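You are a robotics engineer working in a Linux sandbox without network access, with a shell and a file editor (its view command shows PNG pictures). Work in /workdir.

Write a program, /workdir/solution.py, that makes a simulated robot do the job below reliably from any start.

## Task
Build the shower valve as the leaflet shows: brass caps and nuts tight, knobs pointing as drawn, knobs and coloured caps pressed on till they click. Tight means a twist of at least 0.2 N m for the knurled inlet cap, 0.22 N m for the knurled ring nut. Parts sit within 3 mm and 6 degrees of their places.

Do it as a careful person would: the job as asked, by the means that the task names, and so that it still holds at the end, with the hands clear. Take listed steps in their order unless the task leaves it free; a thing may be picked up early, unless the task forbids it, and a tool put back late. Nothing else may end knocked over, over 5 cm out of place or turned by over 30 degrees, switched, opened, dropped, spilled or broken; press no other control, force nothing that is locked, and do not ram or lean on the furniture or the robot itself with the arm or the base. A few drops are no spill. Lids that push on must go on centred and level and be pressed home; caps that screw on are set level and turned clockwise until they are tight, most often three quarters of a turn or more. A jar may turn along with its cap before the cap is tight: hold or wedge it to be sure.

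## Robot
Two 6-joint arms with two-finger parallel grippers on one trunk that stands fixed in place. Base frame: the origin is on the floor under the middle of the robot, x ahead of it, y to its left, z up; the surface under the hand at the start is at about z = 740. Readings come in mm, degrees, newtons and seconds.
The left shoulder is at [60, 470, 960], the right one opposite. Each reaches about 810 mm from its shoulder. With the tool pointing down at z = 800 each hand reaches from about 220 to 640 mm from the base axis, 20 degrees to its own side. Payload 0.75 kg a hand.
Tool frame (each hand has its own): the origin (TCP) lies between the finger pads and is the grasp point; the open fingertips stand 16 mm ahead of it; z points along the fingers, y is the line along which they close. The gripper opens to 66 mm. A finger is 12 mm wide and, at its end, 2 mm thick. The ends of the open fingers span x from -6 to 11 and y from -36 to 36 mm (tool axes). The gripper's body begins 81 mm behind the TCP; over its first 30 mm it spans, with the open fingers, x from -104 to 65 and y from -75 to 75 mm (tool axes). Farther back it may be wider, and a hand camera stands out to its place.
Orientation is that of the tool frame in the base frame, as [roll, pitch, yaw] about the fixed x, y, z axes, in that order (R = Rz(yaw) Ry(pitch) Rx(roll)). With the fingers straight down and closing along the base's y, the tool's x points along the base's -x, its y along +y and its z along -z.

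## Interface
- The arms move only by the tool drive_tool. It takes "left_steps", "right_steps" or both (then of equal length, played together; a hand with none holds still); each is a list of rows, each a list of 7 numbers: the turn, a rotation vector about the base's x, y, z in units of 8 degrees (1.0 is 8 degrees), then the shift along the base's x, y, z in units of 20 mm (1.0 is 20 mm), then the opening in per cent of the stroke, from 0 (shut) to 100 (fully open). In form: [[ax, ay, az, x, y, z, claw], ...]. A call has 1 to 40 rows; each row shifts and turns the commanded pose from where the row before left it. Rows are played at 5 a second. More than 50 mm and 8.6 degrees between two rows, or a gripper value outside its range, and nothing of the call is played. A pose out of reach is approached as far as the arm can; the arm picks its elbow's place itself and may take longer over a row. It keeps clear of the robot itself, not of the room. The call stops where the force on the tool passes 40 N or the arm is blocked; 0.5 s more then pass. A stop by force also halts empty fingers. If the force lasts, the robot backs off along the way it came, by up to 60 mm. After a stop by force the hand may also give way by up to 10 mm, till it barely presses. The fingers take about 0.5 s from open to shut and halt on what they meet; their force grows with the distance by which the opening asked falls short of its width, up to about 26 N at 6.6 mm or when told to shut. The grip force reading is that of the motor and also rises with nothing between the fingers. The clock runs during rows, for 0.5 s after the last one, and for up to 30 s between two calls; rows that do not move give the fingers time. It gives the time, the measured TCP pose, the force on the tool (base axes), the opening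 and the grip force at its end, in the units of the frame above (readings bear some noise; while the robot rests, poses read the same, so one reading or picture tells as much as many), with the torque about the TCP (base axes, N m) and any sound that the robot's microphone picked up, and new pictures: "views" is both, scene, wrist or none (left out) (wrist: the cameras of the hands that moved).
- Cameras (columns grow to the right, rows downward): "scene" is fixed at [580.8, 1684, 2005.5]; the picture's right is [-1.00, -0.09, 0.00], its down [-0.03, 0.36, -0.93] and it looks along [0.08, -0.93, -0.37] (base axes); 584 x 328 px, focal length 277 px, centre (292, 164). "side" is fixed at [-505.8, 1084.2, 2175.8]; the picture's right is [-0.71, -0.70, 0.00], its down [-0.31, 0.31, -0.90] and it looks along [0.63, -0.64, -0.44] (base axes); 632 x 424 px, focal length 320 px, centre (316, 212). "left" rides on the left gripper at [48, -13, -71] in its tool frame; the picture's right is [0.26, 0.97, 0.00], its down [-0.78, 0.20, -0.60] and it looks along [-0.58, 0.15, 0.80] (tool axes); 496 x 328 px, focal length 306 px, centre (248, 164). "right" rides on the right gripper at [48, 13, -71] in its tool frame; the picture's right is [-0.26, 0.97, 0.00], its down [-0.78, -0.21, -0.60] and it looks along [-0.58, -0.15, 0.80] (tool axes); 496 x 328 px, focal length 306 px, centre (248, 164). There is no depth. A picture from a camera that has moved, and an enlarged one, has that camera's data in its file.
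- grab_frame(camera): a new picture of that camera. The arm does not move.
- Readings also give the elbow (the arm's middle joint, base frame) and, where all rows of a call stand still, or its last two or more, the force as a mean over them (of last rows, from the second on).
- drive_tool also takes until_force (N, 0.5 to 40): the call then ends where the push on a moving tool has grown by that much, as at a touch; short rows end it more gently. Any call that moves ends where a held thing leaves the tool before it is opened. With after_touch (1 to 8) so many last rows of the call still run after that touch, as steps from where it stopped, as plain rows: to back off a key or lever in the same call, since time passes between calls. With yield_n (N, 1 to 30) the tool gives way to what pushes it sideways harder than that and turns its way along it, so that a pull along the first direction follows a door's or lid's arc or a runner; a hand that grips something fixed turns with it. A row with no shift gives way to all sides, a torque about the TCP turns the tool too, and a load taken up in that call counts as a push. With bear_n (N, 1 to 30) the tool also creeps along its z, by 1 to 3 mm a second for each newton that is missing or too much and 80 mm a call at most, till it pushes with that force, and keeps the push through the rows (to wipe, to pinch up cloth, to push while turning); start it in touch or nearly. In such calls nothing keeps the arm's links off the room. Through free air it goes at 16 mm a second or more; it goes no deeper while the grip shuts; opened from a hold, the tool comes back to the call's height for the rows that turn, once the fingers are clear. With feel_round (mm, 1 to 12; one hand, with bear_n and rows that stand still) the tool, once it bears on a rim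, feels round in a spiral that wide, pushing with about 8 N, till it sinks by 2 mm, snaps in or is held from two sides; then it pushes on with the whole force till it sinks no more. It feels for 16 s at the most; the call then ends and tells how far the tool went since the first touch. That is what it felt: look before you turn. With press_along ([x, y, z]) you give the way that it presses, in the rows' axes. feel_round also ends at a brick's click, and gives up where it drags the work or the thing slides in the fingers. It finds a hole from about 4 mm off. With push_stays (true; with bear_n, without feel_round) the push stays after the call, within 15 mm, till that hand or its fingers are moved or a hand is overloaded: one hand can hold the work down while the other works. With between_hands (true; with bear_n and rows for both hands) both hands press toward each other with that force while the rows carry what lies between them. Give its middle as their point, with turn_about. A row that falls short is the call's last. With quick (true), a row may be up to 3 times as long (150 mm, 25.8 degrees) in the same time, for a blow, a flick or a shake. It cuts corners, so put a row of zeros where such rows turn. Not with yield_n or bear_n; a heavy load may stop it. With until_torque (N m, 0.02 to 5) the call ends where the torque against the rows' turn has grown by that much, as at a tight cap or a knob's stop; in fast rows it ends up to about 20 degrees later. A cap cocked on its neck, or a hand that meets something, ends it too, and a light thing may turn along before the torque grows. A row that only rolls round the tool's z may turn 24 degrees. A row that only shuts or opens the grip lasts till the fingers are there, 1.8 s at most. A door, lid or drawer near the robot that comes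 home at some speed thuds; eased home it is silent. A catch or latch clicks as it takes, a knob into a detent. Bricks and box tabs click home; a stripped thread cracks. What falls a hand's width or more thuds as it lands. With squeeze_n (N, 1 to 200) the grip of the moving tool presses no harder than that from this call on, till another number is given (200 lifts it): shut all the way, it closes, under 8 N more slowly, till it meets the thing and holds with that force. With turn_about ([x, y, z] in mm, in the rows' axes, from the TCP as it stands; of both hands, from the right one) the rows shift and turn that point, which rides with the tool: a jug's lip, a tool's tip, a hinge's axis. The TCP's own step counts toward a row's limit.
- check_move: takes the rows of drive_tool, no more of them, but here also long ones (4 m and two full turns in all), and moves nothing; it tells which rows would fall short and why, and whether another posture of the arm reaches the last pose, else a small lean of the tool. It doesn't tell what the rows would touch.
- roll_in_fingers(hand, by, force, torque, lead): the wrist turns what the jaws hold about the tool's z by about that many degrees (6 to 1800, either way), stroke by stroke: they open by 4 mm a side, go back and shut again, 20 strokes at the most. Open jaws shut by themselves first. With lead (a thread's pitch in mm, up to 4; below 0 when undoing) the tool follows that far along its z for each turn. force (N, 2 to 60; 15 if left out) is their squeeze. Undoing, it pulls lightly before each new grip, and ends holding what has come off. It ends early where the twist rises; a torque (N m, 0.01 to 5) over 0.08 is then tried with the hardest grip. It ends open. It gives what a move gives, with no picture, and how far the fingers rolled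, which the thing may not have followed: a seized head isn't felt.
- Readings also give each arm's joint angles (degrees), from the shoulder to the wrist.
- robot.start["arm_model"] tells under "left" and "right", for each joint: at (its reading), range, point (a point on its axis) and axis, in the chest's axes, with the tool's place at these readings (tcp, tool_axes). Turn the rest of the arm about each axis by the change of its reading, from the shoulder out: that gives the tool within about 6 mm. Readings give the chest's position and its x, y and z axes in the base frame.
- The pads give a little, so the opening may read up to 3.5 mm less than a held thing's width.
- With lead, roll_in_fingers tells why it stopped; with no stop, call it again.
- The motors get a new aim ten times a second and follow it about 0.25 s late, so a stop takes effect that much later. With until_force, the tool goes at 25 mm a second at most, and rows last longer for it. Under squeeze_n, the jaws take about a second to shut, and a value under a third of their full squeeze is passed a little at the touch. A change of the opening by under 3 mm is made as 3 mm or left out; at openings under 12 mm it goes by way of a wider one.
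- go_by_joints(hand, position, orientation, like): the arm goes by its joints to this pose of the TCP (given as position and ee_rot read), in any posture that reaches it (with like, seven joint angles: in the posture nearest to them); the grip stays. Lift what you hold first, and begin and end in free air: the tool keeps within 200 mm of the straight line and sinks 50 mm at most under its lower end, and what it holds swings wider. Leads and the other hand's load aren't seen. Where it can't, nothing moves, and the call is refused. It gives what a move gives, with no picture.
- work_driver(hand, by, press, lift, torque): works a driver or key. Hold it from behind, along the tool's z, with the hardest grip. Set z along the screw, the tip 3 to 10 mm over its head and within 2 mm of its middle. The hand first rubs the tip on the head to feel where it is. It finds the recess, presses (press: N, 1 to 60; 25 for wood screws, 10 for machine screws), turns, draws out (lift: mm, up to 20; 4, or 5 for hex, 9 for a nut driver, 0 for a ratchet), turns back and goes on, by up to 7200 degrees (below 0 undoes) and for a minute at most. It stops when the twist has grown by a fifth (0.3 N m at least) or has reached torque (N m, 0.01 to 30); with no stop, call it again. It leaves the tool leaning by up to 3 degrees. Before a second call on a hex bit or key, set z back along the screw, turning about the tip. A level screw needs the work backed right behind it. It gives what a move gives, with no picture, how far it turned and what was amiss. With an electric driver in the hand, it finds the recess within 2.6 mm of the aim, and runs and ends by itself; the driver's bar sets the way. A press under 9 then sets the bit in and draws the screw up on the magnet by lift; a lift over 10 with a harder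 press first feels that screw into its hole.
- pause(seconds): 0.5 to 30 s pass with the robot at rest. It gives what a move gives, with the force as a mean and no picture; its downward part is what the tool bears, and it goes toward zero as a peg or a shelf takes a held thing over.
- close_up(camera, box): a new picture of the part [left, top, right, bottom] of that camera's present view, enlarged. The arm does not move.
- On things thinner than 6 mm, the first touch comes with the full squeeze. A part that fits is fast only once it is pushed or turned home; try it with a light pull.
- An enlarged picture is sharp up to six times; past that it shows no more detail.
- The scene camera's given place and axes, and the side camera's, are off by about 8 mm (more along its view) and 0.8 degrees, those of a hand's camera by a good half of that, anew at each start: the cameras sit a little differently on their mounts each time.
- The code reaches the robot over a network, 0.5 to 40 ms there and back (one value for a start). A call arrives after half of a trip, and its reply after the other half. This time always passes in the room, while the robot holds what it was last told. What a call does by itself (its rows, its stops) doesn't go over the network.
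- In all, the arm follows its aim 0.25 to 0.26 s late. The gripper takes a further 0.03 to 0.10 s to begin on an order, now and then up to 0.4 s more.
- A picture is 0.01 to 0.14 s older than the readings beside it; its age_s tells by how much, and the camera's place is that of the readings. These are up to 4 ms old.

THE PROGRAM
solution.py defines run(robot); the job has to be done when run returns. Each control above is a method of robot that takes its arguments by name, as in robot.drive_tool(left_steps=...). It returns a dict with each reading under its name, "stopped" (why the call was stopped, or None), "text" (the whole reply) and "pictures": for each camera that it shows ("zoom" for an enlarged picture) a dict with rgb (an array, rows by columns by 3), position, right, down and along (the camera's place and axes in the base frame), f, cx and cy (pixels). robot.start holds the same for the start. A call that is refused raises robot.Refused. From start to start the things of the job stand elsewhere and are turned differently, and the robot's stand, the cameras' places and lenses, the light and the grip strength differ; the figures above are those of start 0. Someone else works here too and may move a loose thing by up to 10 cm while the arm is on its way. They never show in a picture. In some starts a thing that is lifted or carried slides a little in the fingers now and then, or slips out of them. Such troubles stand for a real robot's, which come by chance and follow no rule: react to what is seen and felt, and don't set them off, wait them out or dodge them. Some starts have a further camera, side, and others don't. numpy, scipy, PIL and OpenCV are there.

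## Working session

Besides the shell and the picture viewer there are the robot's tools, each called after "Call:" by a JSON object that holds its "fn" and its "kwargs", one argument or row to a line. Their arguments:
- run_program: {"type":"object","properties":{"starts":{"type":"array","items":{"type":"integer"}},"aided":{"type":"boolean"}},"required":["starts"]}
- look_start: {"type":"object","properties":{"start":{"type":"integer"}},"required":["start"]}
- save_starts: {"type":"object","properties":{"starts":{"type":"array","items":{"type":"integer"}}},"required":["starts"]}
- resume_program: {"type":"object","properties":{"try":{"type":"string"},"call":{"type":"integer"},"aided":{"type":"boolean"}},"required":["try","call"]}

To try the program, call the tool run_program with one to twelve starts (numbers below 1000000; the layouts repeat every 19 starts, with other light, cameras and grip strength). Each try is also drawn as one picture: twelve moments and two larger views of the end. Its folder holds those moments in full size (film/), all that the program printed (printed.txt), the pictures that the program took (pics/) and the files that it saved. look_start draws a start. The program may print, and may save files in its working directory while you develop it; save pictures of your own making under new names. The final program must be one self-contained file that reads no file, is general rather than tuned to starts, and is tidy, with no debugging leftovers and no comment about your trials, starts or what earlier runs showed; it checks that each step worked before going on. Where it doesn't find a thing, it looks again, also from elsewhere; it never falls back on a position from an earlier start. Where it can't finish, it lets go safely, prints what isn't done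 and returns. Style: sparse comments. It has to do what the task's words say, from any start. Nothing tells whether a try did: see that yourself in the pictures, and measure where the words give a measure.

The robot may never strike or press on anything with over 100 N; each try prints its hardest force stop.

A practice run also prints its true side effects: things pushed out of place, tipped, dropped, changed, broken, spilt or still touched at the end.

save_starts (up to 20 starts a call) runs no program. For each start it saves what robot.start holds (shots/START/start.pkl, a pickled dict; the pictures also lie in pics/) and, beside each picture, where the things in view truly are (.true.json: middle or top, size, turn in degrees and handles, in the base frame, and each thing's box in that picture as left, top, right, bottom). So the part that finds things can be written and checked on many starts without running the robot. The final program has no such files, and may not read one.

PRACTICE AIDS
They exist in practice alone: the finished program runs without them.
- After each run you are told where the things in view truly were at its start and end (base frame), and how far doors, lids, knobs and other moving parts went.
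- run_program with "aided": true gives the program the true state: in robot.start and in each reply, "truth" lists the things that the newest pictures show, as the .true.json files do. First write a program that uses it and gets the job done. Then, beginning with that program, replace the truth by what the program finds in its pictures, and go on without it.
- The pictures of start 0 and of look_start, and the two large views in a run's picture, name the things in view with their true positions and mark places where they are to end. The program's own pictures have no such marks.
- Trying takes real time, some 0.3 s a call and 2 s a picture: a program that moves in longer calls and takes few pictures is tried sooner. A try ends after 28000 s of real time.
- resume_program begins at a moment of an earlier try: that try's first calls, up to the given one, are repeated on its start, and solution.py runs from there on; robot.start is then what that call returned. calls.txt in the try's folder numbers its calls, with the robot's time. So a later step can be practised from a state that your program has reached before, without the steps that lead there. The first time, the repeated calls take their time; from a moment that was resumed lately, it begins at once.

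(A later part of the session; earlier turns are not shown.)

```bash
cd /workdir/dev; cat src/f_calib.py src/g_bench.py src/h_plan.py src/i_job.py
```

```text
# ------------------------------------------------------------- calibration


class Mark:
    """A flat-standing thing of known shape (the body or a board) that the arms are calibrated on."""

    def __init__(self, shape, T, doubt=(40, 40, 8 * DEG)):
        self.shape, self.doubt = shape, np.array(doubt)
        self.first = np.array([T[0, 3], T[1, 3], heading(T[:, 0])])
        self.T = T


class Calibration:
    """Finds joint offsets, camera mounts, shoulder places and the marks' places together."""

    DOUBT = np.r_[[2.5 * DEG] * 6, [0.3 * DEG] * 3, [5.0] * 3, [0.5 * DEG] * 3, [3.0] * 3, [0.25 * DEG] * 3]

    def __init__(self, arms):
        self.arms, self.marks, self.sightings = arms, [], []
        self.doubt = np.tile(self.DOUBT, 2)
        self.x = np.zeros(len(self.doubt))
        self.cover = np.eye(len(self.x))

    def add(self, mark):
        self.marks.append(mark)
        self.doubt, self.x = np.r_[self.doubt, mark.doubt], np.r_[self.x, 0, 0, 0]
        self.cover = np.pad(self.cover, (0, 3)) + np.diag(np.r_[np.zeros(len(self.cover)), 1, 1, 1])
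        self.use(self.x)
        return mark

    def use(self, x):
        x = x * self.doubt
        for arm, v in zip(self.arms, x[:42].reshape(2, 21)):
            arm.offset, arm.droop = v[:6], np.array([0, v[6], v[7], 0, v[8], 0])
            arm.mount = nudge(arm.given_mount, v[9:15])
            arm.shoulder = nudge(arm.given_shoulder, v[15:])
        for mark, v in zip(self.marks, x[42:].reshape(-1, 3)):
            v = mark.first + v
            mark.T = pose((v[0], v[1], TABLE), axis_turn(2, v[2]))

    @staticmethod
    def seen(arm, q, mark):
        """Where a mark should be in the camera's frame; without a mark, the fingers."""
        return inv(arm.mount) if mark is None else inv(arm.tool(q) @ arm.mount) @ mark.T

    def slopes(self, arm, q, mark, camera):
        """The mark's pose as a camera would have it, and how that varies with the unknowns."""
        T = camera @ self.seen(arm, q, mark)
        first = 21 * self.arms.index(arm)
        which = list(range(first, first + 21))
        if mark is not None:
            which += [42 + 3 * self.marks.index(mark) + k for k in range(3)]
        J = np.zeros((6, len(self.x)))
        for k in which:
            self.use(self.x + 1e-3 * (np.arange(len(self.x)) == k))
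            J[:, k] = 1e3 * gap(camera @ self.seen(arm, q, mark), T)
        self.use(self.x)
        return T, J

    def solve(self):
        for _ in range(5):
            H, g = np.eye(len(self.x)), -self.x
            for arm, q, mark, camera, T, info, J in self.sightings:
                r = gap(T, camera @ self.seen(arm, q, mark))
                J = np.pad(J, ((0, 0), (0, len(g) - J.shape[1])))
                weighed = J.T @ info / (1 + r @ info @ r / 16)
                H, g = H + weighed @ J, g + weighed @ r
            self.cover = np.linalg.inv(H)
            self.x = self.x + self.cover @ g
            self.use(self.x)

    def measure(self, view, mark, shape, slack=0.4, others=()):
        """Fits a mark in a view and learns from it; tells whether it was there."""
        camera = view.pose()
        guess, J = self.slopes(view.arm, view.q, mark, camera)
        cover = J @ self.cover @ J.T + variances(slack, slack / 3)
        T, doubt = guess, np.sqrt(np.trace(cover[:3, :3]))
        if doubt > 3:
            blurs = np.geomspace(min(doubt, 10), 1.0, 15)
            T, _ = max((hunt(shape, [view], guess, k * cover, blurs, others, 240) for k in (0.6, 1.5)),
                       key=lambda found: found[1])
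        T, info, met = align(shape, [view], T, (2.5, 2, 1.5, 1, 1, 0.7), T, 6 * cover, others)
        self.note(view, mark, met, gap(T, guess), doubt)
        r = gap(T, guess)
        if met < 0.25 or r @ np.linalg.solve(cover, r) > 45:
            return False
        info = np.linalg.solve(np.eye(6) + info @ variances(0.25, 0.09), info)
        self.sightings.append((view.arm, view.q, mark, camera, T, (info + info.T) / 2, J))
        self.solve()
        return True

    def measure_fingers(self, views):
        """The fingers stay dark while all else changes; their outline places the camera."""
        last = views[-1]
        rgb = np.uint8(np.percentile([view.rgb for view in views], 70, axis=0))
        view = View({"rgb": rgb, "f": last.f, "cx": last.centre[0], "cy": last.centre[1]}, last.arm)
        view.cache["lab"] = np.dstack([np.clip(view.lab()[..., 0], 20, 45)] * 3)
        view.cache["clear"] = np.pad(np.ones(SIZE[::-1] - 4, np.uint8), 2)
        parts = ((0.08, 1), (0.15, 0.75), (0.08, 1)) * 2
        lines = [(a + s * (b - a), a + t * (b - a))
                 for (a, b), (s, t) in zip(finger_edges(last.width).reshape(6, 2, 3), parts)]
        shape = Shape([(0, 0, 0, 0.5, 0, 1, CHROME)], lines=lines, spacing=0.8)
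        return self.measure(view, None, shape)

    def learn(self, views, mark, slacks):
        """Fits views to a mark in ever finer rounds; tells how many of them showed it."""
        for slack in slacks:
            for view in views:
                self.sightings = [s for s in self.sightings if s[1] is not view.q or s[2] is not mark]
                self.measure(view, mark, mark.shape, slack)
        return sum(s[1] is view.q and s[2] is mark for s in self.sightings for view in views)

    def note(self, *a):
        pass

# --------------------------------------------------------------- the bench

MIDDLE = (260, 640, -240, 240)


class Bench:
    """What is known of the bench: the body, the boards and the loose parts."""

    def __init__(self, robot):
        self.robot = robot
        self.arms = [Arm(robot, "left"), Arm(robot, "right")]
        self.calibration = Calibration(self.arms)
        self.body, self.boards, self.parts = None, [], []
        self.busy = None

    def use(self, arm):
        """Clears the other arm out of the way."""
        other = self.arms[arm is self.arms[0]]
        if self.busy is not arm and (self.busy is other or abs(other.tool()[1, 3]) < 380):
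            other.park()
        self.busy = arm
        return arm

    def watch(self, arm):
        """Has the idle arm's camera look at the body from the side while this arm works on it."""
        other, centre = self.arms[arm is self.arms[0]], apply(self.body.T, 60 * Z)
        for turn in (0, 15, -15, 30, -30, 45, -45):
            a = other.outward(centre) + other.side * turn * DEG
            way = np.array([np.cos(a), np.sin(a), 0])
            R = rot(a * Z) @ rot(-25 * DEG * Y) @ DOWN
            T = pose(centre - (300 + INLET * abs(way @ self.body.T[:3, 0])) * way + 150 * Z - R @ other.mount[:3, 3], R)
            if other.margin(T) > 3 * DEG:
                break
        if norm(gap(T, other.tool())[:3]) > 40:
            other.claw = 100.0
            other.travel(T, 900)
        self.busy = arm
        return other

    def things(self, without=None, boards=True):
        """The shapes and poses of all that stands on the table."""
        things = [self.body] + self.boards * boards + self.parts
        return [(thing.shape, thing.T) for thing in things if thing is not without]

    def back(self):
        """How far ahead the boards reach; the leaflet stands behind them."""
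        return np.mean([board.T[0, 3] for board in self.boards]) + 135

    def move(self, arm, T, hanging=TIP, without=None):
        """Travels to a pose, just high enough for what hangs under the TCP to pass over all things."""
        a, b = arm.tool()[:3, 3], T[:3, 3]
        way = (a + np.outer(np.linspace(0, 1, 30), b - a))[:, :2]
        floor = BOARD
        for shape, U in self.things(without, False):
            P = apply(U, shape.points[::7])
            P = P[norm(P[:, None, :2] - way, axis=2).min(1) < 75 + 0.12 * norm(b - a)]
            floor = P[:, 2].max(initial=floor)
        self.use(arm).travel(T, floor + hanging + 20)

    def look(self, arm, point, distance, turn=0, pitch=0, roll=0, span=None, floor=890):
        point = np.array(point, float)
        self.use(arm).travel(arm.viewpoint(point, distance, arm.side * turn, pitch, roll, floor))
        return arm.picture(point if span else None, span)

    def find_body(self, arm, shape):
        """Searches the middle of the bench for the body, then makes sure which end is which."""
        for x, y, pitch in ((430, 40, -10), (400, -120, -10), (450, 190, -10), (330, 0, -25)):
            view = self.look(arm, (x, arm.side * y, TABLE), 400, 0, pitch)
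            poses, scores = sweep(shape, [view], MIDDLE, 10, np.arange(0, 360, 8) * DEG, TABLE, 8)
            rough = poses[scores.argmax()]
            view = self.look(arm, apply(rough, 30 * Z), 270, 0, 5)
            cover, blurs = variances((15, 15, 8), (2.5, 2.5, 5)), np.geomspace(10, 1, 15)
            fits = [hunt(shape, [view], rough @ spun(a), cover, blurs, n=300)[0] for a in (0, np.pi)]
            fits += [T @ spun(np.pi) for T in fits]
            fits = [align(shape, [view], T, (2, 1.5, 1), T, cover) for T in fits]
            T, _, met = max(fits, key=lambda f: merit([Sight(shape, view, f[0], 1500)], f[0][None], 1.5)[0])
            if met > 0.3:
                return T, view
        raise Trouble("the valve body was not found")

    def calibrate(self, arm):
        """Views of the body and of the arm's own board show how the arm really stands."""
        views = []
        if self.body is None:
            T, view = self.find_body(arm, BODY_SHAPE)
            self.body = self.calibration.add(Mark(BODY_SHAPE, T))
            views.append(view)
        for turn, pitch, roll, distance in ((-40, -15, 10, 230), (-80, 0, 0, 250), (10, -15, -10, 220),
                                            (50, 10, 10, 250), (90, 0, 0, 240)):
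            views.append(self.look(arm, apply(self.body.T, 30 * Z), distance, turn, pitch, roll))
        whole = self.look(arm, (420, arm.side * 320, TABLE), 430, 20, -15)
        fingers = self.calibration.measure_fingers(views + [whole])
        if not fingers or self.calibration.learn(views, self.body, (5, 2, 0.5)) < 3:
            raise Trouble(f"the {arm.hand} arm could not be calibrated")
        box = (300, 580, *sorted((arm.side * 130, arm.side * 520)))
        poses, scores = sweep(MAT_SHAPE, [whole], box, 7, np.arange(-12, 13, 2) * DEG, TABLE, 7, 200)
        board = self.calibration.add(Mark(MAT_SHAPE, poses[scores.argmax()], (8, 8, 2 * DEG)))
        self.boards.append(board)
        survey = self.survey(arm)
        self.calibration.learn([whole] + survey, board, (2, 0.7, 0.5))
        self.calibration.learn(views, self.body, (0.5,))
        return survey

    def survey(self, arm):
        centre = self.boards[self.arms.index(arm)].T[:3, 3]
        return [self.look(arm, centre + (dx, arm.side * dy, 10), 290, turn, pitch) for dx, dy, turn, pitch in (
            (0, 0, 35, -15), (-130, 0, 50, -25), (-130, -140, 30, -10), (0, -150, 0, -20), (130, -140, -25, 0),
            (140, 0, 15, -10), (130, 140, -15, 0), (0, 150, -40, -10), (-130, 140, -30, -20))]

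# ---------------------------------------------------------------- planning

PAD = 3.0
SPINS = np.arange(0, 360, 15) * DEG


def finger_points(width):
    points = []
    for z in (16, 12, 7, 1, -6, -14, -24, -36, -50, -66):
        t = (16 - z) / 40
        points += [(x, side * (width / 2 + y), z) for x in np.linspace(-1.3 - 14.8 * t, 8.3 + 8.2 * t, 3 + int(2 * t))
                   for y in (4.1 * t, 2.4 + 17.1 * t) for side in (1, -1)]
    return np.array(points)


HOUSING = np.array([(x, y, z) for x in np.linspace(-104, 65, 9) for y in np.linspace(-75, 75, 8) for z in (-81,)]
                   + [(x, y, -69) for x in (35, 62) for y in (-35, 0, 35)])


def opening(kind):
    return min(kind.width + 14, STROKE)


def clearance(points, poses, things):
    """For each pose, the least distance from points that ride with it to these things."""
    P = points @ poses[:, :3, :3].transpose(0, 2, 1) + poses[:, None, :3, 3]
    least = P[..., 2] - TABLE
    for shape, T in things:
        Q = apply(inv(T), P)
        near = ((Q > shape.low - 15) & (Q < shape.high + 15)).all(-1)
        least[near] = np.minimum(least[near], shape.distance(Q[near]))
    return least.min(1)


def holds(kind, most):
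    """Tool poses in a part's frame that lean by up to most degrees, and what speaks against each."""
    found = []
    for lean in np.arange(-most, most + 1, 5):
        R = rot(lean * DEG * Y) @ DOWN
        for depth, cost in ((6, 0), (3.5, 0.7), (2, 2))[:3 if lean else 1]:
            grip = kind.tips + (6 if abs(lean) > 30 else depth)
            G = pose(min(grip, kind.height - 3) * Z - R @ (PAD if abs(lean) < 15 else 3, 0, TIP - depth), R)
            if not lean:
                G = pose((kind.tips + TIP) * Z - R @ (PAD, 0, 0), R)
            found.append((G, cost + (lean / 20) ** 2))
    return found


class Planner:
    """Chooses grasps and places on a bench."""

    def __init__(self, bench):
        self.bench = bench

    def costs(self, arm, poses, width, without=None, rise=30):
        """What speaks against each tool pose; infinite where it is out of reach or touches."""
        poses = np.array(poses)
        slant = np.arccos(np.clip(-poses[:, 2, 2], -1, 1))
        costs = np.where(slant < 58 * DEG, (slant / (30 * DEG)) ** 2, np.inf)
        for i in np.flatnonzero(costs < np.inf):
            T = poses[i]
            margin = min(arm.margin(U) for U in (T, raised(T, rise), T @ pose(-25 * Z))) / DEG
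            q = arm.joints(T)
            costs[i] += np.inf if margin < 2.5 else max(0, 12 - margin) ** 2 / 40 + 0.2 * (q[3] ** 2 + q[5] ** 2)
        i = np.flatnonzero(costs < np.inf)
        things = self.bench.things(without)
        for points, least, ample in ((finger_points(width), 0.8, 5), (HOUSING, 3, 12)):
            room = clearance(points, poses[i], things)
            costs[i] += np.where(room < least, np.inf, 2 * (np.maximum(ample - room, 0) / (ample - least)) ** 2)
        behind = poses[:, 0, 3] - 150 * poses[:, 0, 2] > self.bench.back() + 60
        return np.where(behind, np.inf, costs)

    def picks(self, arm, part, most):
        """The possible grasps of a part: cost, hold and spin about the part's axis."""
        kind = part.kind
        spins = (0, np.pi) if kind is PLATE else SPINS
        options = [(G, cost, a) for G, cost in holds(kind, most) for a in spins]
        local = np.array([spun(a) @ G for G, _, a in options])
        costs = self.costs(arm, part.T @ local, opening(kind), part) + [cost for _, cost, _ in options]
        for width in (opening(kind), kind.width + 3):
            own = clearance(finger_points(width), raised(local, 2 * TABLE), [(kind.shape, pose(2 * TABLE * Z))])
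            costs[own < 0.7] = np.inf
        if kind in (TEMPERATURE, LEVER):
            costs += [3 * np.cos(a) ** 2 if abs(np.cos(a)) < 0.8 else np.inf for _, _, a in options]
        return sorted(((cost, G, a) for cost, (G, _, a) in zip(costs, options) if cost < np.inf), key=lambda p: p[0])

    def direct(self, arm, part, home):
        """The best grasp that takes a part straight to its place: cost, grasp and the part's goal."""
        kind, known, best = part.kind, {}, (np.inf, None, None)
        for cost, G, a in self.picks(arm, part, 0 if kind.torque else 30):
            if cost > best[0]:
                break
            if id(G) not in known:
                poses = [raised(home, 3) @ spun(b) @ G for b in SPINS]
                known[id(G)] = self.costs(arm, poses, min(kind.width + 8, STROKE), part, kind.entry - kind.seat + 35)
            k = int(round(a / SPINS[1])) if kind.keyed else known[id(G)].argmin()
            best = min(best, (cost + known[id(G)][k], spun(a) @ G, home @ spun(SPINS[k] - a)), key=lambda b: b[0])
        return best

# ----------------------------------------------------------------- the job


class Job:
    def __init__(self, robot):
        self.bench = Bench(robot)
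        self.planner = Planner(self.bench)

    def pick(self, arm, part, grasp):
        """Takes a part; gives its pose in the tool frame."""
        bench, kind = self.bench, part.kind
        before = part.T @ grasp @ pose(-(kind.height - kind.tips + 12) * Z)
        arm.claw = 100 * opening(kind) / STROKE
        bench.move(arm, before)
        view = arm.picture(part.middle(), 2 * part.shape.radius + 25)
        cover = variances((1.5, 1.5, 0.5), (1, 1, 2 if kind.keyed else 0.01))
        T, met = locate(part.shape, [view], part.T, cover, bench.things(part, False))
        note("pre", kind.name, gap(T, part.T) * K6, met)
        if met < 0.15:
            raise Trouble(f"the {kind.name} is no longer where it was")
        part.T = T
        arm.line(raised(T @ grasp, 0.5) @ pose(-5 * Z), 8)
        arm.settle(raised(T @ grasp, 0.5) @ pose(-5 * Z), 1.2, 2)
        arm.line(T @ grasp, 4)
        arm.settle(T @ grasp, 0.8, 3)
        width = arm.grip(0)
        held = inv(arm.tool()) @ T
        note("grip", width, gap(held, inv(grasp)) * K6)
        if not -5 < width - kind.width < 2.5:
            arm.grip(opening(kind))
            arm.line(before)
            raise Trouble(f"the grip on the {kind.name} failed")
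        arm.line(raised(arm.tool(), 25), 8)
        return between_pads(held, kind)

    def sight(self, arm, kind, held, home):
        """Measures the held part against the body, from above and from the side."""
        bench, body, tool = self.bench, self.bench.body, arm.tool()
        middle = (apply(tool @ held, kind.shape.middle) + home[:3, 3] + (kind.entry - kind.seat) * Z) / 2
        views = [a.picture(middle, 2 * kind.shape.radius + 45) for a in (arm, bench.watch(arm))]
        tool = arm.tool()
        hand = (hand_shape(arm.width), tool)
        local = inv(body.T) @ home
        for view, cover in zip(views, (variances((1.5, 1.5, 0.4), (0.15, 0.15, 0.5)), variances(1.5, 0.2))):
            T, met = locate(body.shape, [view], body.T, cover, [(kind.shape, tool @ held), hand])
            note("body", gap(T, body.T) * K6, round(met, 2))
            if view is views[0]:
                body.T = T
            view.fix = body.T @ inv(T)
        axes = np.kron(np.eye(2), tool[:3, :3])
        cover = axes @ variances((1.5, 0.5, 2), (0.7, 4, 1.5 if kind.keyed else 0.01)) @ axes.T
        T, met = locate(kind.shape, views, tool @ held, cover, [hand])
        note("held", gap(inv(tool) @ T, held) * K6, round(met, 2))
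        for view in views:
            show(view, [(body.shape, body.T), (kind.shape, T)], [hand])
        return inv(tool) @ T, body.T @ local

    def wiggle(self, arm, T, down, side):
        """Bears down with a sideways force that goes round, so that a part slides off a chamfer."""
        turns = np.arange(12) * np.pi / 3
        forces = [side * np.array([np.cos(a), np.sin(a), 0]) - down * Z for a in turns] + [-down * Z]
        arm.drive([arm.joints(T)] * len(forces), touching=True, sliding=False, loads=[arm.bend(force) for force in forces])


def between_pads(held, kind):
    """Shut pads centre a part and lay its axis in their plane."""
    axis = held[:3, 2]
    point = apply(held, (kind.tips + 3) * Z)
    R = swing(axis, axis * (1, 0, 1)) @ held[:3, :3]
    if kind is PLATE:
        R = swing(R[:, 1], np.sign(R[1, 1]) * Y) @ R
    return pose(point * (1, 0, 1) - R[:, 2] * (kind.tips + 3), R)
```

```bash
cd /workdir/dev; cat hooks.py exp.py off.py load.py lg sm.py ../solution.py layouts.py; ls ../runs | tr '\n' ' '
```

```text
# dev-only logging
import pickle,time
KEYS=('stopped','text','t','truth','pictures');MOVES=[];D=[];TR={};TAG=['']
class Spy:
    def __init__(s,robot):
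        s._r=robot;s.start=robot.start;s.Refused=robot.Refused;s.calls=0;s.t=0;s.note(robot.start)
    def note(s,r):
        s.t=r.get('t',s.t)
        for t in r.get('truth') or []:TR[(t['name'],tuple(t['centre']))]=t
    def __getattr__(s,n):
        f=getattr(s._r,n)
        def g(**k):
            r=f(**k);s.calls+=1;s.note(r);s.last=r
            for key in r:
                if key not in KEYS and not key.startswith(('left','right','chest')):note('KEY',key,r[key])
            if r.get('stopped'):note('STOP',n,r['stopped'])
            if n not in('grab_frame','close_up'):MOVES.append((n,k,{a:b for a,b in r.items() if a not in('pictures','truth','text')}))
            return r
        return g
_pic=Arm.picture
def _picture(self,point=None,span=None):
    q=self.q;v=_pic(self,point,span);dq=norm(gap(self.tool(),self.tool(q))[:3]);v.index=len(D)
    D.append(dict(h=self.hand,q=v.q,w=v.width,pic=dict(rgb=v.rgb,f=v.f,cx=v.centre[0],cy=v.centre[1]),tag=TAG[0],T=v.pose(),t=self.robot.t));return v
Arm.picture=_picture
def dump(robot,bench,**k):
    c=bench.calibration
    pickle.dump(dict(start=robot.start,D=D,moves=MOVES,truth=list(TR.values()),cal=(c.x*c.doubt)[:42],body=bench.body and bench.body.T,boards=[b.T for b in bench.boards],**k),open('log.pkl','wb'))
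LOG=open('log.txt','w');RB=[None];NS=[0]
def note(*a):
    print(f'[{RB[0].calls} t{RB[0].t:.0f}]' if RB[0] else '',*[round(x,2) if isinstance(x,float) else x for x in a],file=LOG,flush=True)
def show(v,items,more=[]):
    img=v.rgb.copy()
    for k,(shape,T) in enumerate(items):
        E=Sight(shape,v,T,1,[o for j,o in enumerate(items) if j!=k]+more).all_edges
        for p in v.project(apply(T,E[:,:3]))-.5:
            if abs(p).max()<3000:cv2.circle(img,tuple(int(x) for x in np.round(p*8)),6,((0,255,255),(255,0,255))[k%2],-1,cv2.LINE_AA,3)
    cv2.imwrite(f'show_{v.index:03d}.jpg',img[...,::-1]);note('show',v.index)
import types
def save_state(name,job):
    rb=job.bench.robot
    class P(pickle.Pickler):
        def persistent_id(s,o):
            if o is rb:return 'robot'
            if isinstance(o,(Kind,Shape)):
                for n,g in globals().items():
                    if g is o:return n
                    if isinstance(g,Kind) and g.shape is o:return n+'.shape'
            if isinstance(o,type) and o.__name__ in globals() and globals()[o.__name__] is o:return o.__name__
    P(open(f'state_{name}.pkl','wb')).dump((job,rb.start,rb.calls,TR));note('STATE',name,'call',rb.calls)
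def load_state(path,rb):
    class U(pickle.Unpickler):
        def persistent_load(s,n):return rb if n=='robot' else eval(n)
    job,start,calls,tr=U(open(path,'rb')).load();TR.update(tr)
    for a in job.bench.arms:a.read(rb.start);a.__dict__.setdefault('load',np.zeros(6))
    rb.start=start;rb.calls=calls
    return job
KINDS=dict(check=CHECK,inlet=INLET_CAP,thermostat=THERMOSTAT,flow=FLOW,nut=NUT,stop=STOP,sleeve=SLEEVE,plate=PLATE,temperature=TEMPERATURE,lever=LEVER)
def kind_of(t):
    if 'size' not in t:return None
    if 'index' in t['name']:return RED_CAP if t['size'][0]>23 else BLUE_CAP
    return next((K for k,K in KINDS.items() if k in t['name']),None)
def brief(r,*names):
    return [(t['name'],t['centre'],t.get('yaw'),t.get('tilt'),t.get('foot_top_z')) for t in r.get('truth') or [] if any(n in t['name'] for n in names)]
exec(open('/workdir/dev/load.py').read());exec(open('/workdir/dev/hooks.py').read())
def truth_parts(b):
    tb=[t for t in TR.values() if 'body' in t['name']][0];off=apply(b.body.T,(0,5,30))-tb['centre'];off[2]=0
    for t in TR.values():
        k=kind_of(t)
        if k:
            R=rot(t['yaw']*DEG*Z);p=Part(k,pose(t['centre']+off-k.shape.middle,R));p.t=t;b.parts.append(p)
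def inspect(b,arm,p):
    vs=[b.look(arm,p.middle(),175,turn,pitch,span=2*p.shape.radius+30,floor=870) for turn,pitch in((-35,0),(45,5))]
    if p.kind is PLATE:T=max((hunt(p.shape,vs,p.T@spun(a),variances((4,4,1),(1,1,2)),np.geomspace(3,.5,12)) for a in(0,np.pi)),key=lambda f:f[1])[0]
    else:T,_=recognise(p.kind.plain,vs,p.middle(),BOARD,[p.t['tilt']])
    if p.t['tilt']==0:T=pose(T[:3,3],swing(T[:3,2],Z)@T[:3,:3])
    if p.kind.keyed and p.kind is not PLATE:T=best_spin(p.shape,vs,T)
    p.T,_,met=align(p.shape,vs,T,(1,.7,.5),T,variances(2,(.3,.3,2 if p.kind.keyed else .01) if p.t['tilt']==0 else 3))
    note('inspect',p.kind.name,p.T[:3,3],heading(p.T[:,0])/DEG,met,p.t['centre'],p.t['yaw'])
def refresh(b):
    b.body.shape=body_shape(getattr(b,'fitted',[]))
def foot(job,arm,held):return (inv(job.bench.body.T)@arm.tool()@held)[:3,3]
def S(job,arm,held,at=0):return f"{(foot(job,arm,held)-(at,0,0)).round(1)}F{arm.force[2]:.0f}/{norm(arm.force[:2]):.0f}"
def bring(job,arm,kind,at,which=0):
    b=job.bench;p=[p for p in b.parts if p.kind is kind][which];inspect(b,arm,p)
    home=b.body.T@pose((at,0,kind.seat));cost,grasp,goal=job.planner.direct(arm,p,home);note('plan',cost,angle(-grasp[:3,2],Z)/DEG)
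    held=job.pick(arm,p,grasp);b.parts.remove(p);up=kind.entry-kind.seat;b.watch(arm)
    top=max(up+12,b.body.shape.high[2]+10-kind.seat if abs(at)<50 else 0)
    b.move(arm,raised(goal,top)@inv(held),TIP+kind.tips)
    for attempt in range(6):
        to=lambda h:raised(goal,up+h)@inv(held)
        arm.line(to(8),6,touching=attempt>0)
        if attempt%2==0:held,goal=job.sight(arm,kind,held,goal)
        s=[]
        for h in(4.5,1.5):arm.line(to(h));s.append(S(job,arm,held,at))
        arm.line(to(-3.5),4,touching=True);s.append(S(job,arm,held,at))
        if foot(job,arm,held)[2]>kind.entry-2.8:job.wiggle(arm,to(-4),10,1.3);s.append('W'+S(job,arm,held,at))
        arm.push(to(-6),3);s.append(S(job,arm,held,at));note(*s)
        if foot(job,arm,held)[2]<kind.entry-(3.5 if not kind.torque else 1.5):break
    return held,goal
def shove(job,arm,kind,at,held,goal,z,forces):
    s=[]
    for f in forces:
        zz=max(z,foot(job,arm,held)[2]-12);arm.push(raised(goal,zz-kind.seat)@inv(held),f);s.append(f'{f}:'+S(job,arm,held,at))
    note('shove',*s)
def release(job,arm,kind,up=30):
    arm.push(arm.tool(),0,sliding=False);arm.grip(min(kind.width+10,66));arm.line(arm.tool()@pose(-up*Z),8)
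def tips_press(job,arm,kind,at,width,z,forces):
    arm.grip(width);R=arm.tool()[:3,:3];s=[];tip=pose((3.5,0,TIP))
    to=lambda h:pose(apply(job.bench.body.T,(at,0,h))-R@tip[:3,3],R)
    arm.line(to(foot(job,arm,tip)[2]-3));arm.line(to(z[0]+5));arm.line(to(z[0]+2))
    for f in forces:arm.push(to(max(z[1],foot(job,arm,tip)[2]-6)),f);s.append(f'{f}:'+S(job,arm,tip,at))
    note('tips',*s);arm.line(arm.tool()@pose(-30*Z),8,touching=True);arm.line(arm.tool()@pose(-5*Z))
def measure(job,arm,kind,at,z):
    b=job.bench;T=b.body.T@pose((at,0,z));v=b.watch(arm).picture(apply(T,kind.shape.middle),2*kind.shape.radius+45);hand=(hand_shape(arm.width),arm.tool())
    B,met=locate(b.body.shape,[v],b.body.T,variances(1.5,.2),[(kind.shape,T),hand]);v.fix=b.body.T@inv(B)
    U,m=locate(kind.shape,[v],T,variances((.3,.3,3),(1,1,3 if kind.keyed else .01)),[(b.body.shape,b.body.T),hand],4);show(v,[(b.body.shape,b.body.T),(kind.shape,U)],[hand])
    F=inv(b.body.T)@U;note('MEASURE',kind.name,F[:3,3],angle(F[:3,2],Z)/DEG,heading(F[:,0])/DEG,met,m,[t for t in brief(b.robot.last,*[k for k,K in KINDS.items() if K is kind] or ['index']) if norm(np.subtract(t[1],U[:3,3])[:2])<20]);return F[2,3]
def fitted(job,kind,at):
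    b=job.bench;b.fitted=getattr(b,'fitted',[])+[(kind,at)];refresh(b)
def roll(job,arm,**k):
    r=job.bench.robot.roll_in_fingers(hand=arm.hand,**k);arm.read(r);arm.lose_aim();note('roll',k,[l for l in r['text'].split('\n') if not l.startswith(('left_','right','chest','t:'))],arm.width,r[arm.hand+'_torque'])
def look_truth(job,arm,name):
    v=arm.picture();note(brief(job.bench.robot.last,name,'body'));show(v,[])
def begin(robot,path):
    robot=RB[0]=Spy(robot);job=load_state(path,robot);return robot,job,job.bench
exec(open('/workdir/dev/load.py').read())
import pickle,time,sys
from mont import montage
class FakeRobot:
    def __init__(s,start):s.start=start
def loadrun(path):
    R=pickle.load(open(path,'rb'));rb=FakeRobot(R['start']);arms=[Arm(rb,h) for h in('left','right')];V=[]
    for d in R['D']:
        a=arms[d['h']=='right'];a.q=d['q'];a.width=d['w'];v=View(d['pic'],a);v.tag=d['tag'];V.append(v)
    return R,arms,V
def draw(v,items,k=1,gamma=1):
    img=np.uint8(255*(v.rgb/255)**gamma);img=cv2.resize(img,None,fx=k,fy=k,interpolation=cv2.INTER_CUBIC)
    for shape,T,*c in items:
        E=shape.outline(apply(inv(T),v.pose()[:3,3]))
        for p in v.project(apply(T,E[:,:3]))*k-.5:
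            if abs(p).max()<3000:cv2.circle(img,tuple(int(x) for x in np.round(p*8)),5,c[0] if c else (0,255,255),-1,cv2.LINE_AA,3)
    return img
def loadcal(path):
    R,arms,V=loadrun(path);cal=Calibration(arms);cal.x=R['cal']/cal.doubt;cal.use(cal.x);return R,arms,V
STARTS=(2,3,5,8,10,14,16,17)
def run12(s):return loadcal(f'/workdir/runs/012_start{s}/log.pkl')
import glob,os
os.environ.setdefault('OPENBLAS_NUM_THREADS','1')
for _f in sorted(glob.glob('/workdir/dev/src/*.py')): exec(compile(open(_f).read(),_f,'exec'))
np.set_printoptions(precision=2,suppress=True,linewidth=200)
K6=np.r_[1,1,1,[1/DEG]*3]
#!/bin/bash
# lg [run glob] [grep -v pattern]
d=$(ls -d /workdir/runs/${1:-*}* | tail -1); grep -Ev "show|${2:-zzzz}" $d/log.txt | sed 's/  */ /g;s/foot //g;s/\[ /[/g;s/ \]/]/g;s/^\[\([0-9]*\) t[0-9]*\]/\1/' | cut -c1-${3:-220}
import sys,glob,cv2
sys.path.insert(0,'/workdir/dev')
from mont import montage
run=sorted(glob.glob(f'/workdir/runs/{sys.argv[1]}*'))[0];fs=sorted(glob.glob(run+'/show_*.jpg'))
if len(sys.argv)>2 and sys.argv[2]:fs=[f for f in fs if int(f[-7:-4]) in eval(sys.argv[2])]
montage([cv2.imread(f)[...,::-1] for f in fs],int(sys.argv[3]) if len(sys.argv)>3 else 4,scale=float(sys.argv[4]) if len(sys.argv)>4 else 1,labels=[f[-7:-4] for f in fs])
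exec(open('/workdir/dev/exp.py').read())
def run(robot):
    robot,job,b=begin(robot,'/workdir/runs/013_start9/state_surveyed.pkl');L,R=b.arms;truth_parts(b);refresh(b)
    try:
        k,at=CHECK,-INLET;held,goal=bring(job,L,k,at);shove(job,L,k,at,held,goal,31,(5,10));release(job,L,k);z=measure(job,L,k,at,31)
        tips_press(job,L,k,at,0,(z+24,38),(3,6,10,15,20,25));k.seat=measure(job,L,k,at,foot(job,L,pose(TIP*Z))[2]-35-24);fitted(job,k,at);save_state('check',job)
        k=INLET_CAP;held,goal=bring(job,L,k,at);shove(job,L,k,at,held,goal,26,(3,3));job.tmp=held,goal;save_state('cap',job)
        L.push(L.tool(),0,sliding=False);roll(job,L,by=720,force=20,torque=.3,lead=1.5);note(S(job,L,held,at))
        L.claw=60;L.line(L.tool()@pose(-30*Z));k.seat=measure(job,L,k,at,29);fitted(job,k,at)
        for k,at in((THERMOSTAT,-SOCKET),(FLOW,SOCKET)):
            held,goal=bring(job,L,k,at);shove(job,L,k,at,held,goal,33,(3,5,8,12,18,24));release(job,L,k,50);measure(job,L,k,at,foot(job,L,held)[2]-50);fitted(job,k,at)
        save_state('carts',job)
    finally: dump(robot,b)
import json,glob,numpy as np,cv2
def truth(s):
    T={}
    for f in sorted(glob.glob(f'/workdir/shots/{s}/pics/*.true.json')):
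        for t in json.load(open(f))['things']:T[(t['name'],tuple(t['centre']))]=t
    return list(T.values())
if __name__=='__main__':
    ims=[]
    for s in range(19):
        im=np.full((250,470,3),255,np.uint8);P=lambda x,y:(int(235-y*.37),int(250-(x-120)*.37))
        for y in(470,-470):cv2.circle(im,P(60,y),int(570*.37),(200,200,255),1)
        for t in sorted(truth(s),key=lambda t:-t['size'][0]):
            c=t['centre'];a=np.radians(t['yaw']);u=np.array([np.cos(a),np.sin(a)])*t['size'][0]/2;v=np.array([-np.sin(a),np.cos(a)])*t['size'][1]/2
            col=(0,150,200) if 'body' in t['name'] else (0,160,0) if 'board' in t['name'] else (0,0,255) if t['tilt']>45 else (255,0,0) if t['tilt']>5 else (0,0,0)
            cv2.polylines(im,[np.array([P(*(c[:2]+i*u+j*v)) for i,j in((1,1),(1,-1),(-1,-1),(-1,1))])],True,col)
        cv2.putText(im,str(s),(5,15),0,.6,(0,0,0));cv2.rectangle(im,(0,0),(469,249),(0,0,0));ims.append(im)
    ims.append(ims[0]*0)
    cv2.imwrite('/tmp/m.png',np.vstack([np.hstack(ims[i:i+4]) for i in range(0,20,4)]))
002_start0 003_start0 004_start0 005_start0 006_start0 007_start0 008_start13 009_start13 010_start13 011_start0 011_start14 011_start8 012_start10 012_start14 012_start16 012_start17 012_start2 012_start3 012_start5 012_start8 013_start0 013_start1 013_start11 013_start12 013_start13 013_start15 013_start18 013_start4 013_start6 013_start7 013_start9 014_start9 015_start9 016_start9 017_start9 018_start9 019_start9 020_start9 
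```

```bash
cd /workdir/dev; export OPENBLAS_NUM_THREADS=1; python3 layouts.py; cat mont.py; cat ../runs/020_start9/log.txt | cut -c1-200 | tail -40
```

```text
import sys,pickle,numpy as np,cv2
def montage(ims,cols,out='/tmp/m.png',scale=1,labels=None):
    ims=[cv2.resize(np.ascontiguousarray(i),None,fx=scale,fy=scale,interpolation=cv2.INTER_AREA if scale<1 else cv2.INTER_LINEAR) if scale!=1 else np.ascontiguousarray(i) for i in ims]
    h=max(i.shape[0] for i in ims);w=max(i.shape[1] for i in ims);rows=-(-len(ims)//cols)
    W=np.zeros((h*rows,w*cols,3),np.uint8)
    for k,i in enumerate(ims):
        if i.ndim==2:i=np.dstack([i]*3)
        W[k//cols*h:k//cols*h+i.shape[0],k%cols*w:k%cols*w+i.shape[1]]=i
        if labels: cv2.putText(W,str(labels[k]),(k%cols*w+3,k//cols*h+14),0,0.5,(0,255,255),1)
    cv2.imwrite(out,W[...,::-1])
if __name__=='__main__':
    import glob
    run=sorted(glob.glob(f'/workdir/runs/{sys.argv[1]}*'))[-1]
    fs=sorted(glob.glob(run+'/pics/*.png'));fs=[f for f in fs if not f.split('/')[-1].startswith('000')]
    sel=eval(sys.argv[2]) if len(sys.argv)>2 else range(len(fs))
    print(len(fs)); sel=[i for i in sel if i<len(fs)]
    montage([cv2.imread(fs[i])[...,::-1] for i in sel],int(sys.argv[3]) if len(sys.argv)>3 else 4,scale=float(sys.argv[4]) if len(sys.argv)>4 else 1,labels=[f"{i}:{fs[i].split('/')[-1][:-4]}" for i in sel])
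[69 t91] KEY 3.60 times; it has an f, cx and cy of its own 
[71 t94] KEY 3.64 times; it has an f, cx and cy of its own 
[71 t94] inspect check valve [357.44 398.44 750.2 ] 0.75 0.4 [355.0, 399.0, 760.0] 147.0
[71 t94] plan 1.99 0.0
[73 t98] KEY 2.48 times; it has an f, cx and cy of its own 
[73 t98] pre check valve [-0.51 -0.02  0.17  0.03  1.03 -0.  ] 0.48
[78 t103] grip 13.0 [ 0.36 -0.59  0.38  0.11  0.02  0.26]
[83 t111] KEY 1.62 times; it has an f, cx and cy of its own 
[84 t111] KEY 5.00 times; it has an f, cx and cy of its own 
[84 t111] body [ 0.14  0.19 -0.16 -0.01  0.07  0.01] 0.5
[84 t111] body [-0.5   0.42  2.3   0.07 -0.03  0.01] 0.29
[84 t111] held [-0.74  0.15  1.59 -0.1   0.58  0.  ] 0.4
[84 t111] show 3
[84 t111] show 4
[89 t118] [-0.4  0.6 44.1]F2/1 [ 0.1  0.7 41.1]F1/1 [-0.4  0.4 37.9]F7/1 W[-0.6 -0.  36.2]F8/6 [-0.6 -0.  36. ]F9/1
[95 t126] [ 0.5  0.3 43.1]F0/2 [ 0.7 -0.2 42.1]F1/1 [-0.2 -0.4 37.5]F5/1 W[-0.9 -0.5 36. ]F6/1 [-0.7 -0.5 35. ]F9/1
[97 t128] shove 5:[ 0.1 -0.2 32.9]F12/2 10:[-0.2 -0.2 32.4]F15/2
[101 t131] KEY 5.00 times; it has an f, cx and cy of its own 
[101 t131] show 5
[101 t131] MEASURE check valve [-102.18   -0.18   32.74] 1.34 -0.0 0.26 0.43 [('check valve insert', [337.0, 176.0, 784.0], 120.0, 2, [772.0, 797.0])]
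[111 t144] KEY stops so far 1, the hardest at 40 N
[111 t144] KEY stopped in row 5 (left hand) the force on the tool passed its limit at 40 N (the readings are from after the stop); the commanded pose is now the measured one
[111 t144] STOP drive_tool stopped in row 5 (left hand): the force on the tool passed its limit at 40 N (the readings are from after the stop); the commanded pose is now the measured one
[111 t144] tips 3:[ 0.7  0.6 57.1]F14/1 6:[ 1.   0.4 54.6]F14/3 10:[ 0.4  0.4 51. ]F18/2 15:[ 0.6  0.5 51. ]F33/2 20:[ 0.7  0.5 51. ]F35/5 25:[ 1.2 -0.9 51. ]F-1/1
[112 t146] KEY stops so far 1, the hardest at 40 N
[113 t147] KEY stops so far 1, the hardest at 40 N
[114 t147] KEY 5.00 times; it has an f, cx and cy of its own 
[114 t147] show 6
[114 t147] MEASURE check valve [-102.09   -0.08   26.34] 0.82 0.0 0.28 0.59 [('check valve insert', [337.0, 176.0, 778.0], 119.0, 1, [766.0, 790.0])]
[114 t147] STATE check call 114
[115 t150] KEY stops so far 1, the hardest at 40 N
[116 t150] KEY 3.12 times; it has an f, cx and cy of its own 
[117 t153] KEY stops so far 1, the hardest at 40 N
[118 t153] KEY 3.16 times; it has an f, cx and cy of its own 
[118 t153] inspect inlet cap [474.46 454.67 747.95] 1.27 0.36 [471.0, 455.0, 760.0] 150.0
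[118 t153] plan 0.0 0.0
[119 t156] KEY stops so far 1, the hardest at 40 N
[120 t156] KEY 2.14 times; it has an f, cx and cy of its own 
[120 t156] pre inlet cap [ 0.  0.  0.  0.  0. -0.] 0.0
```

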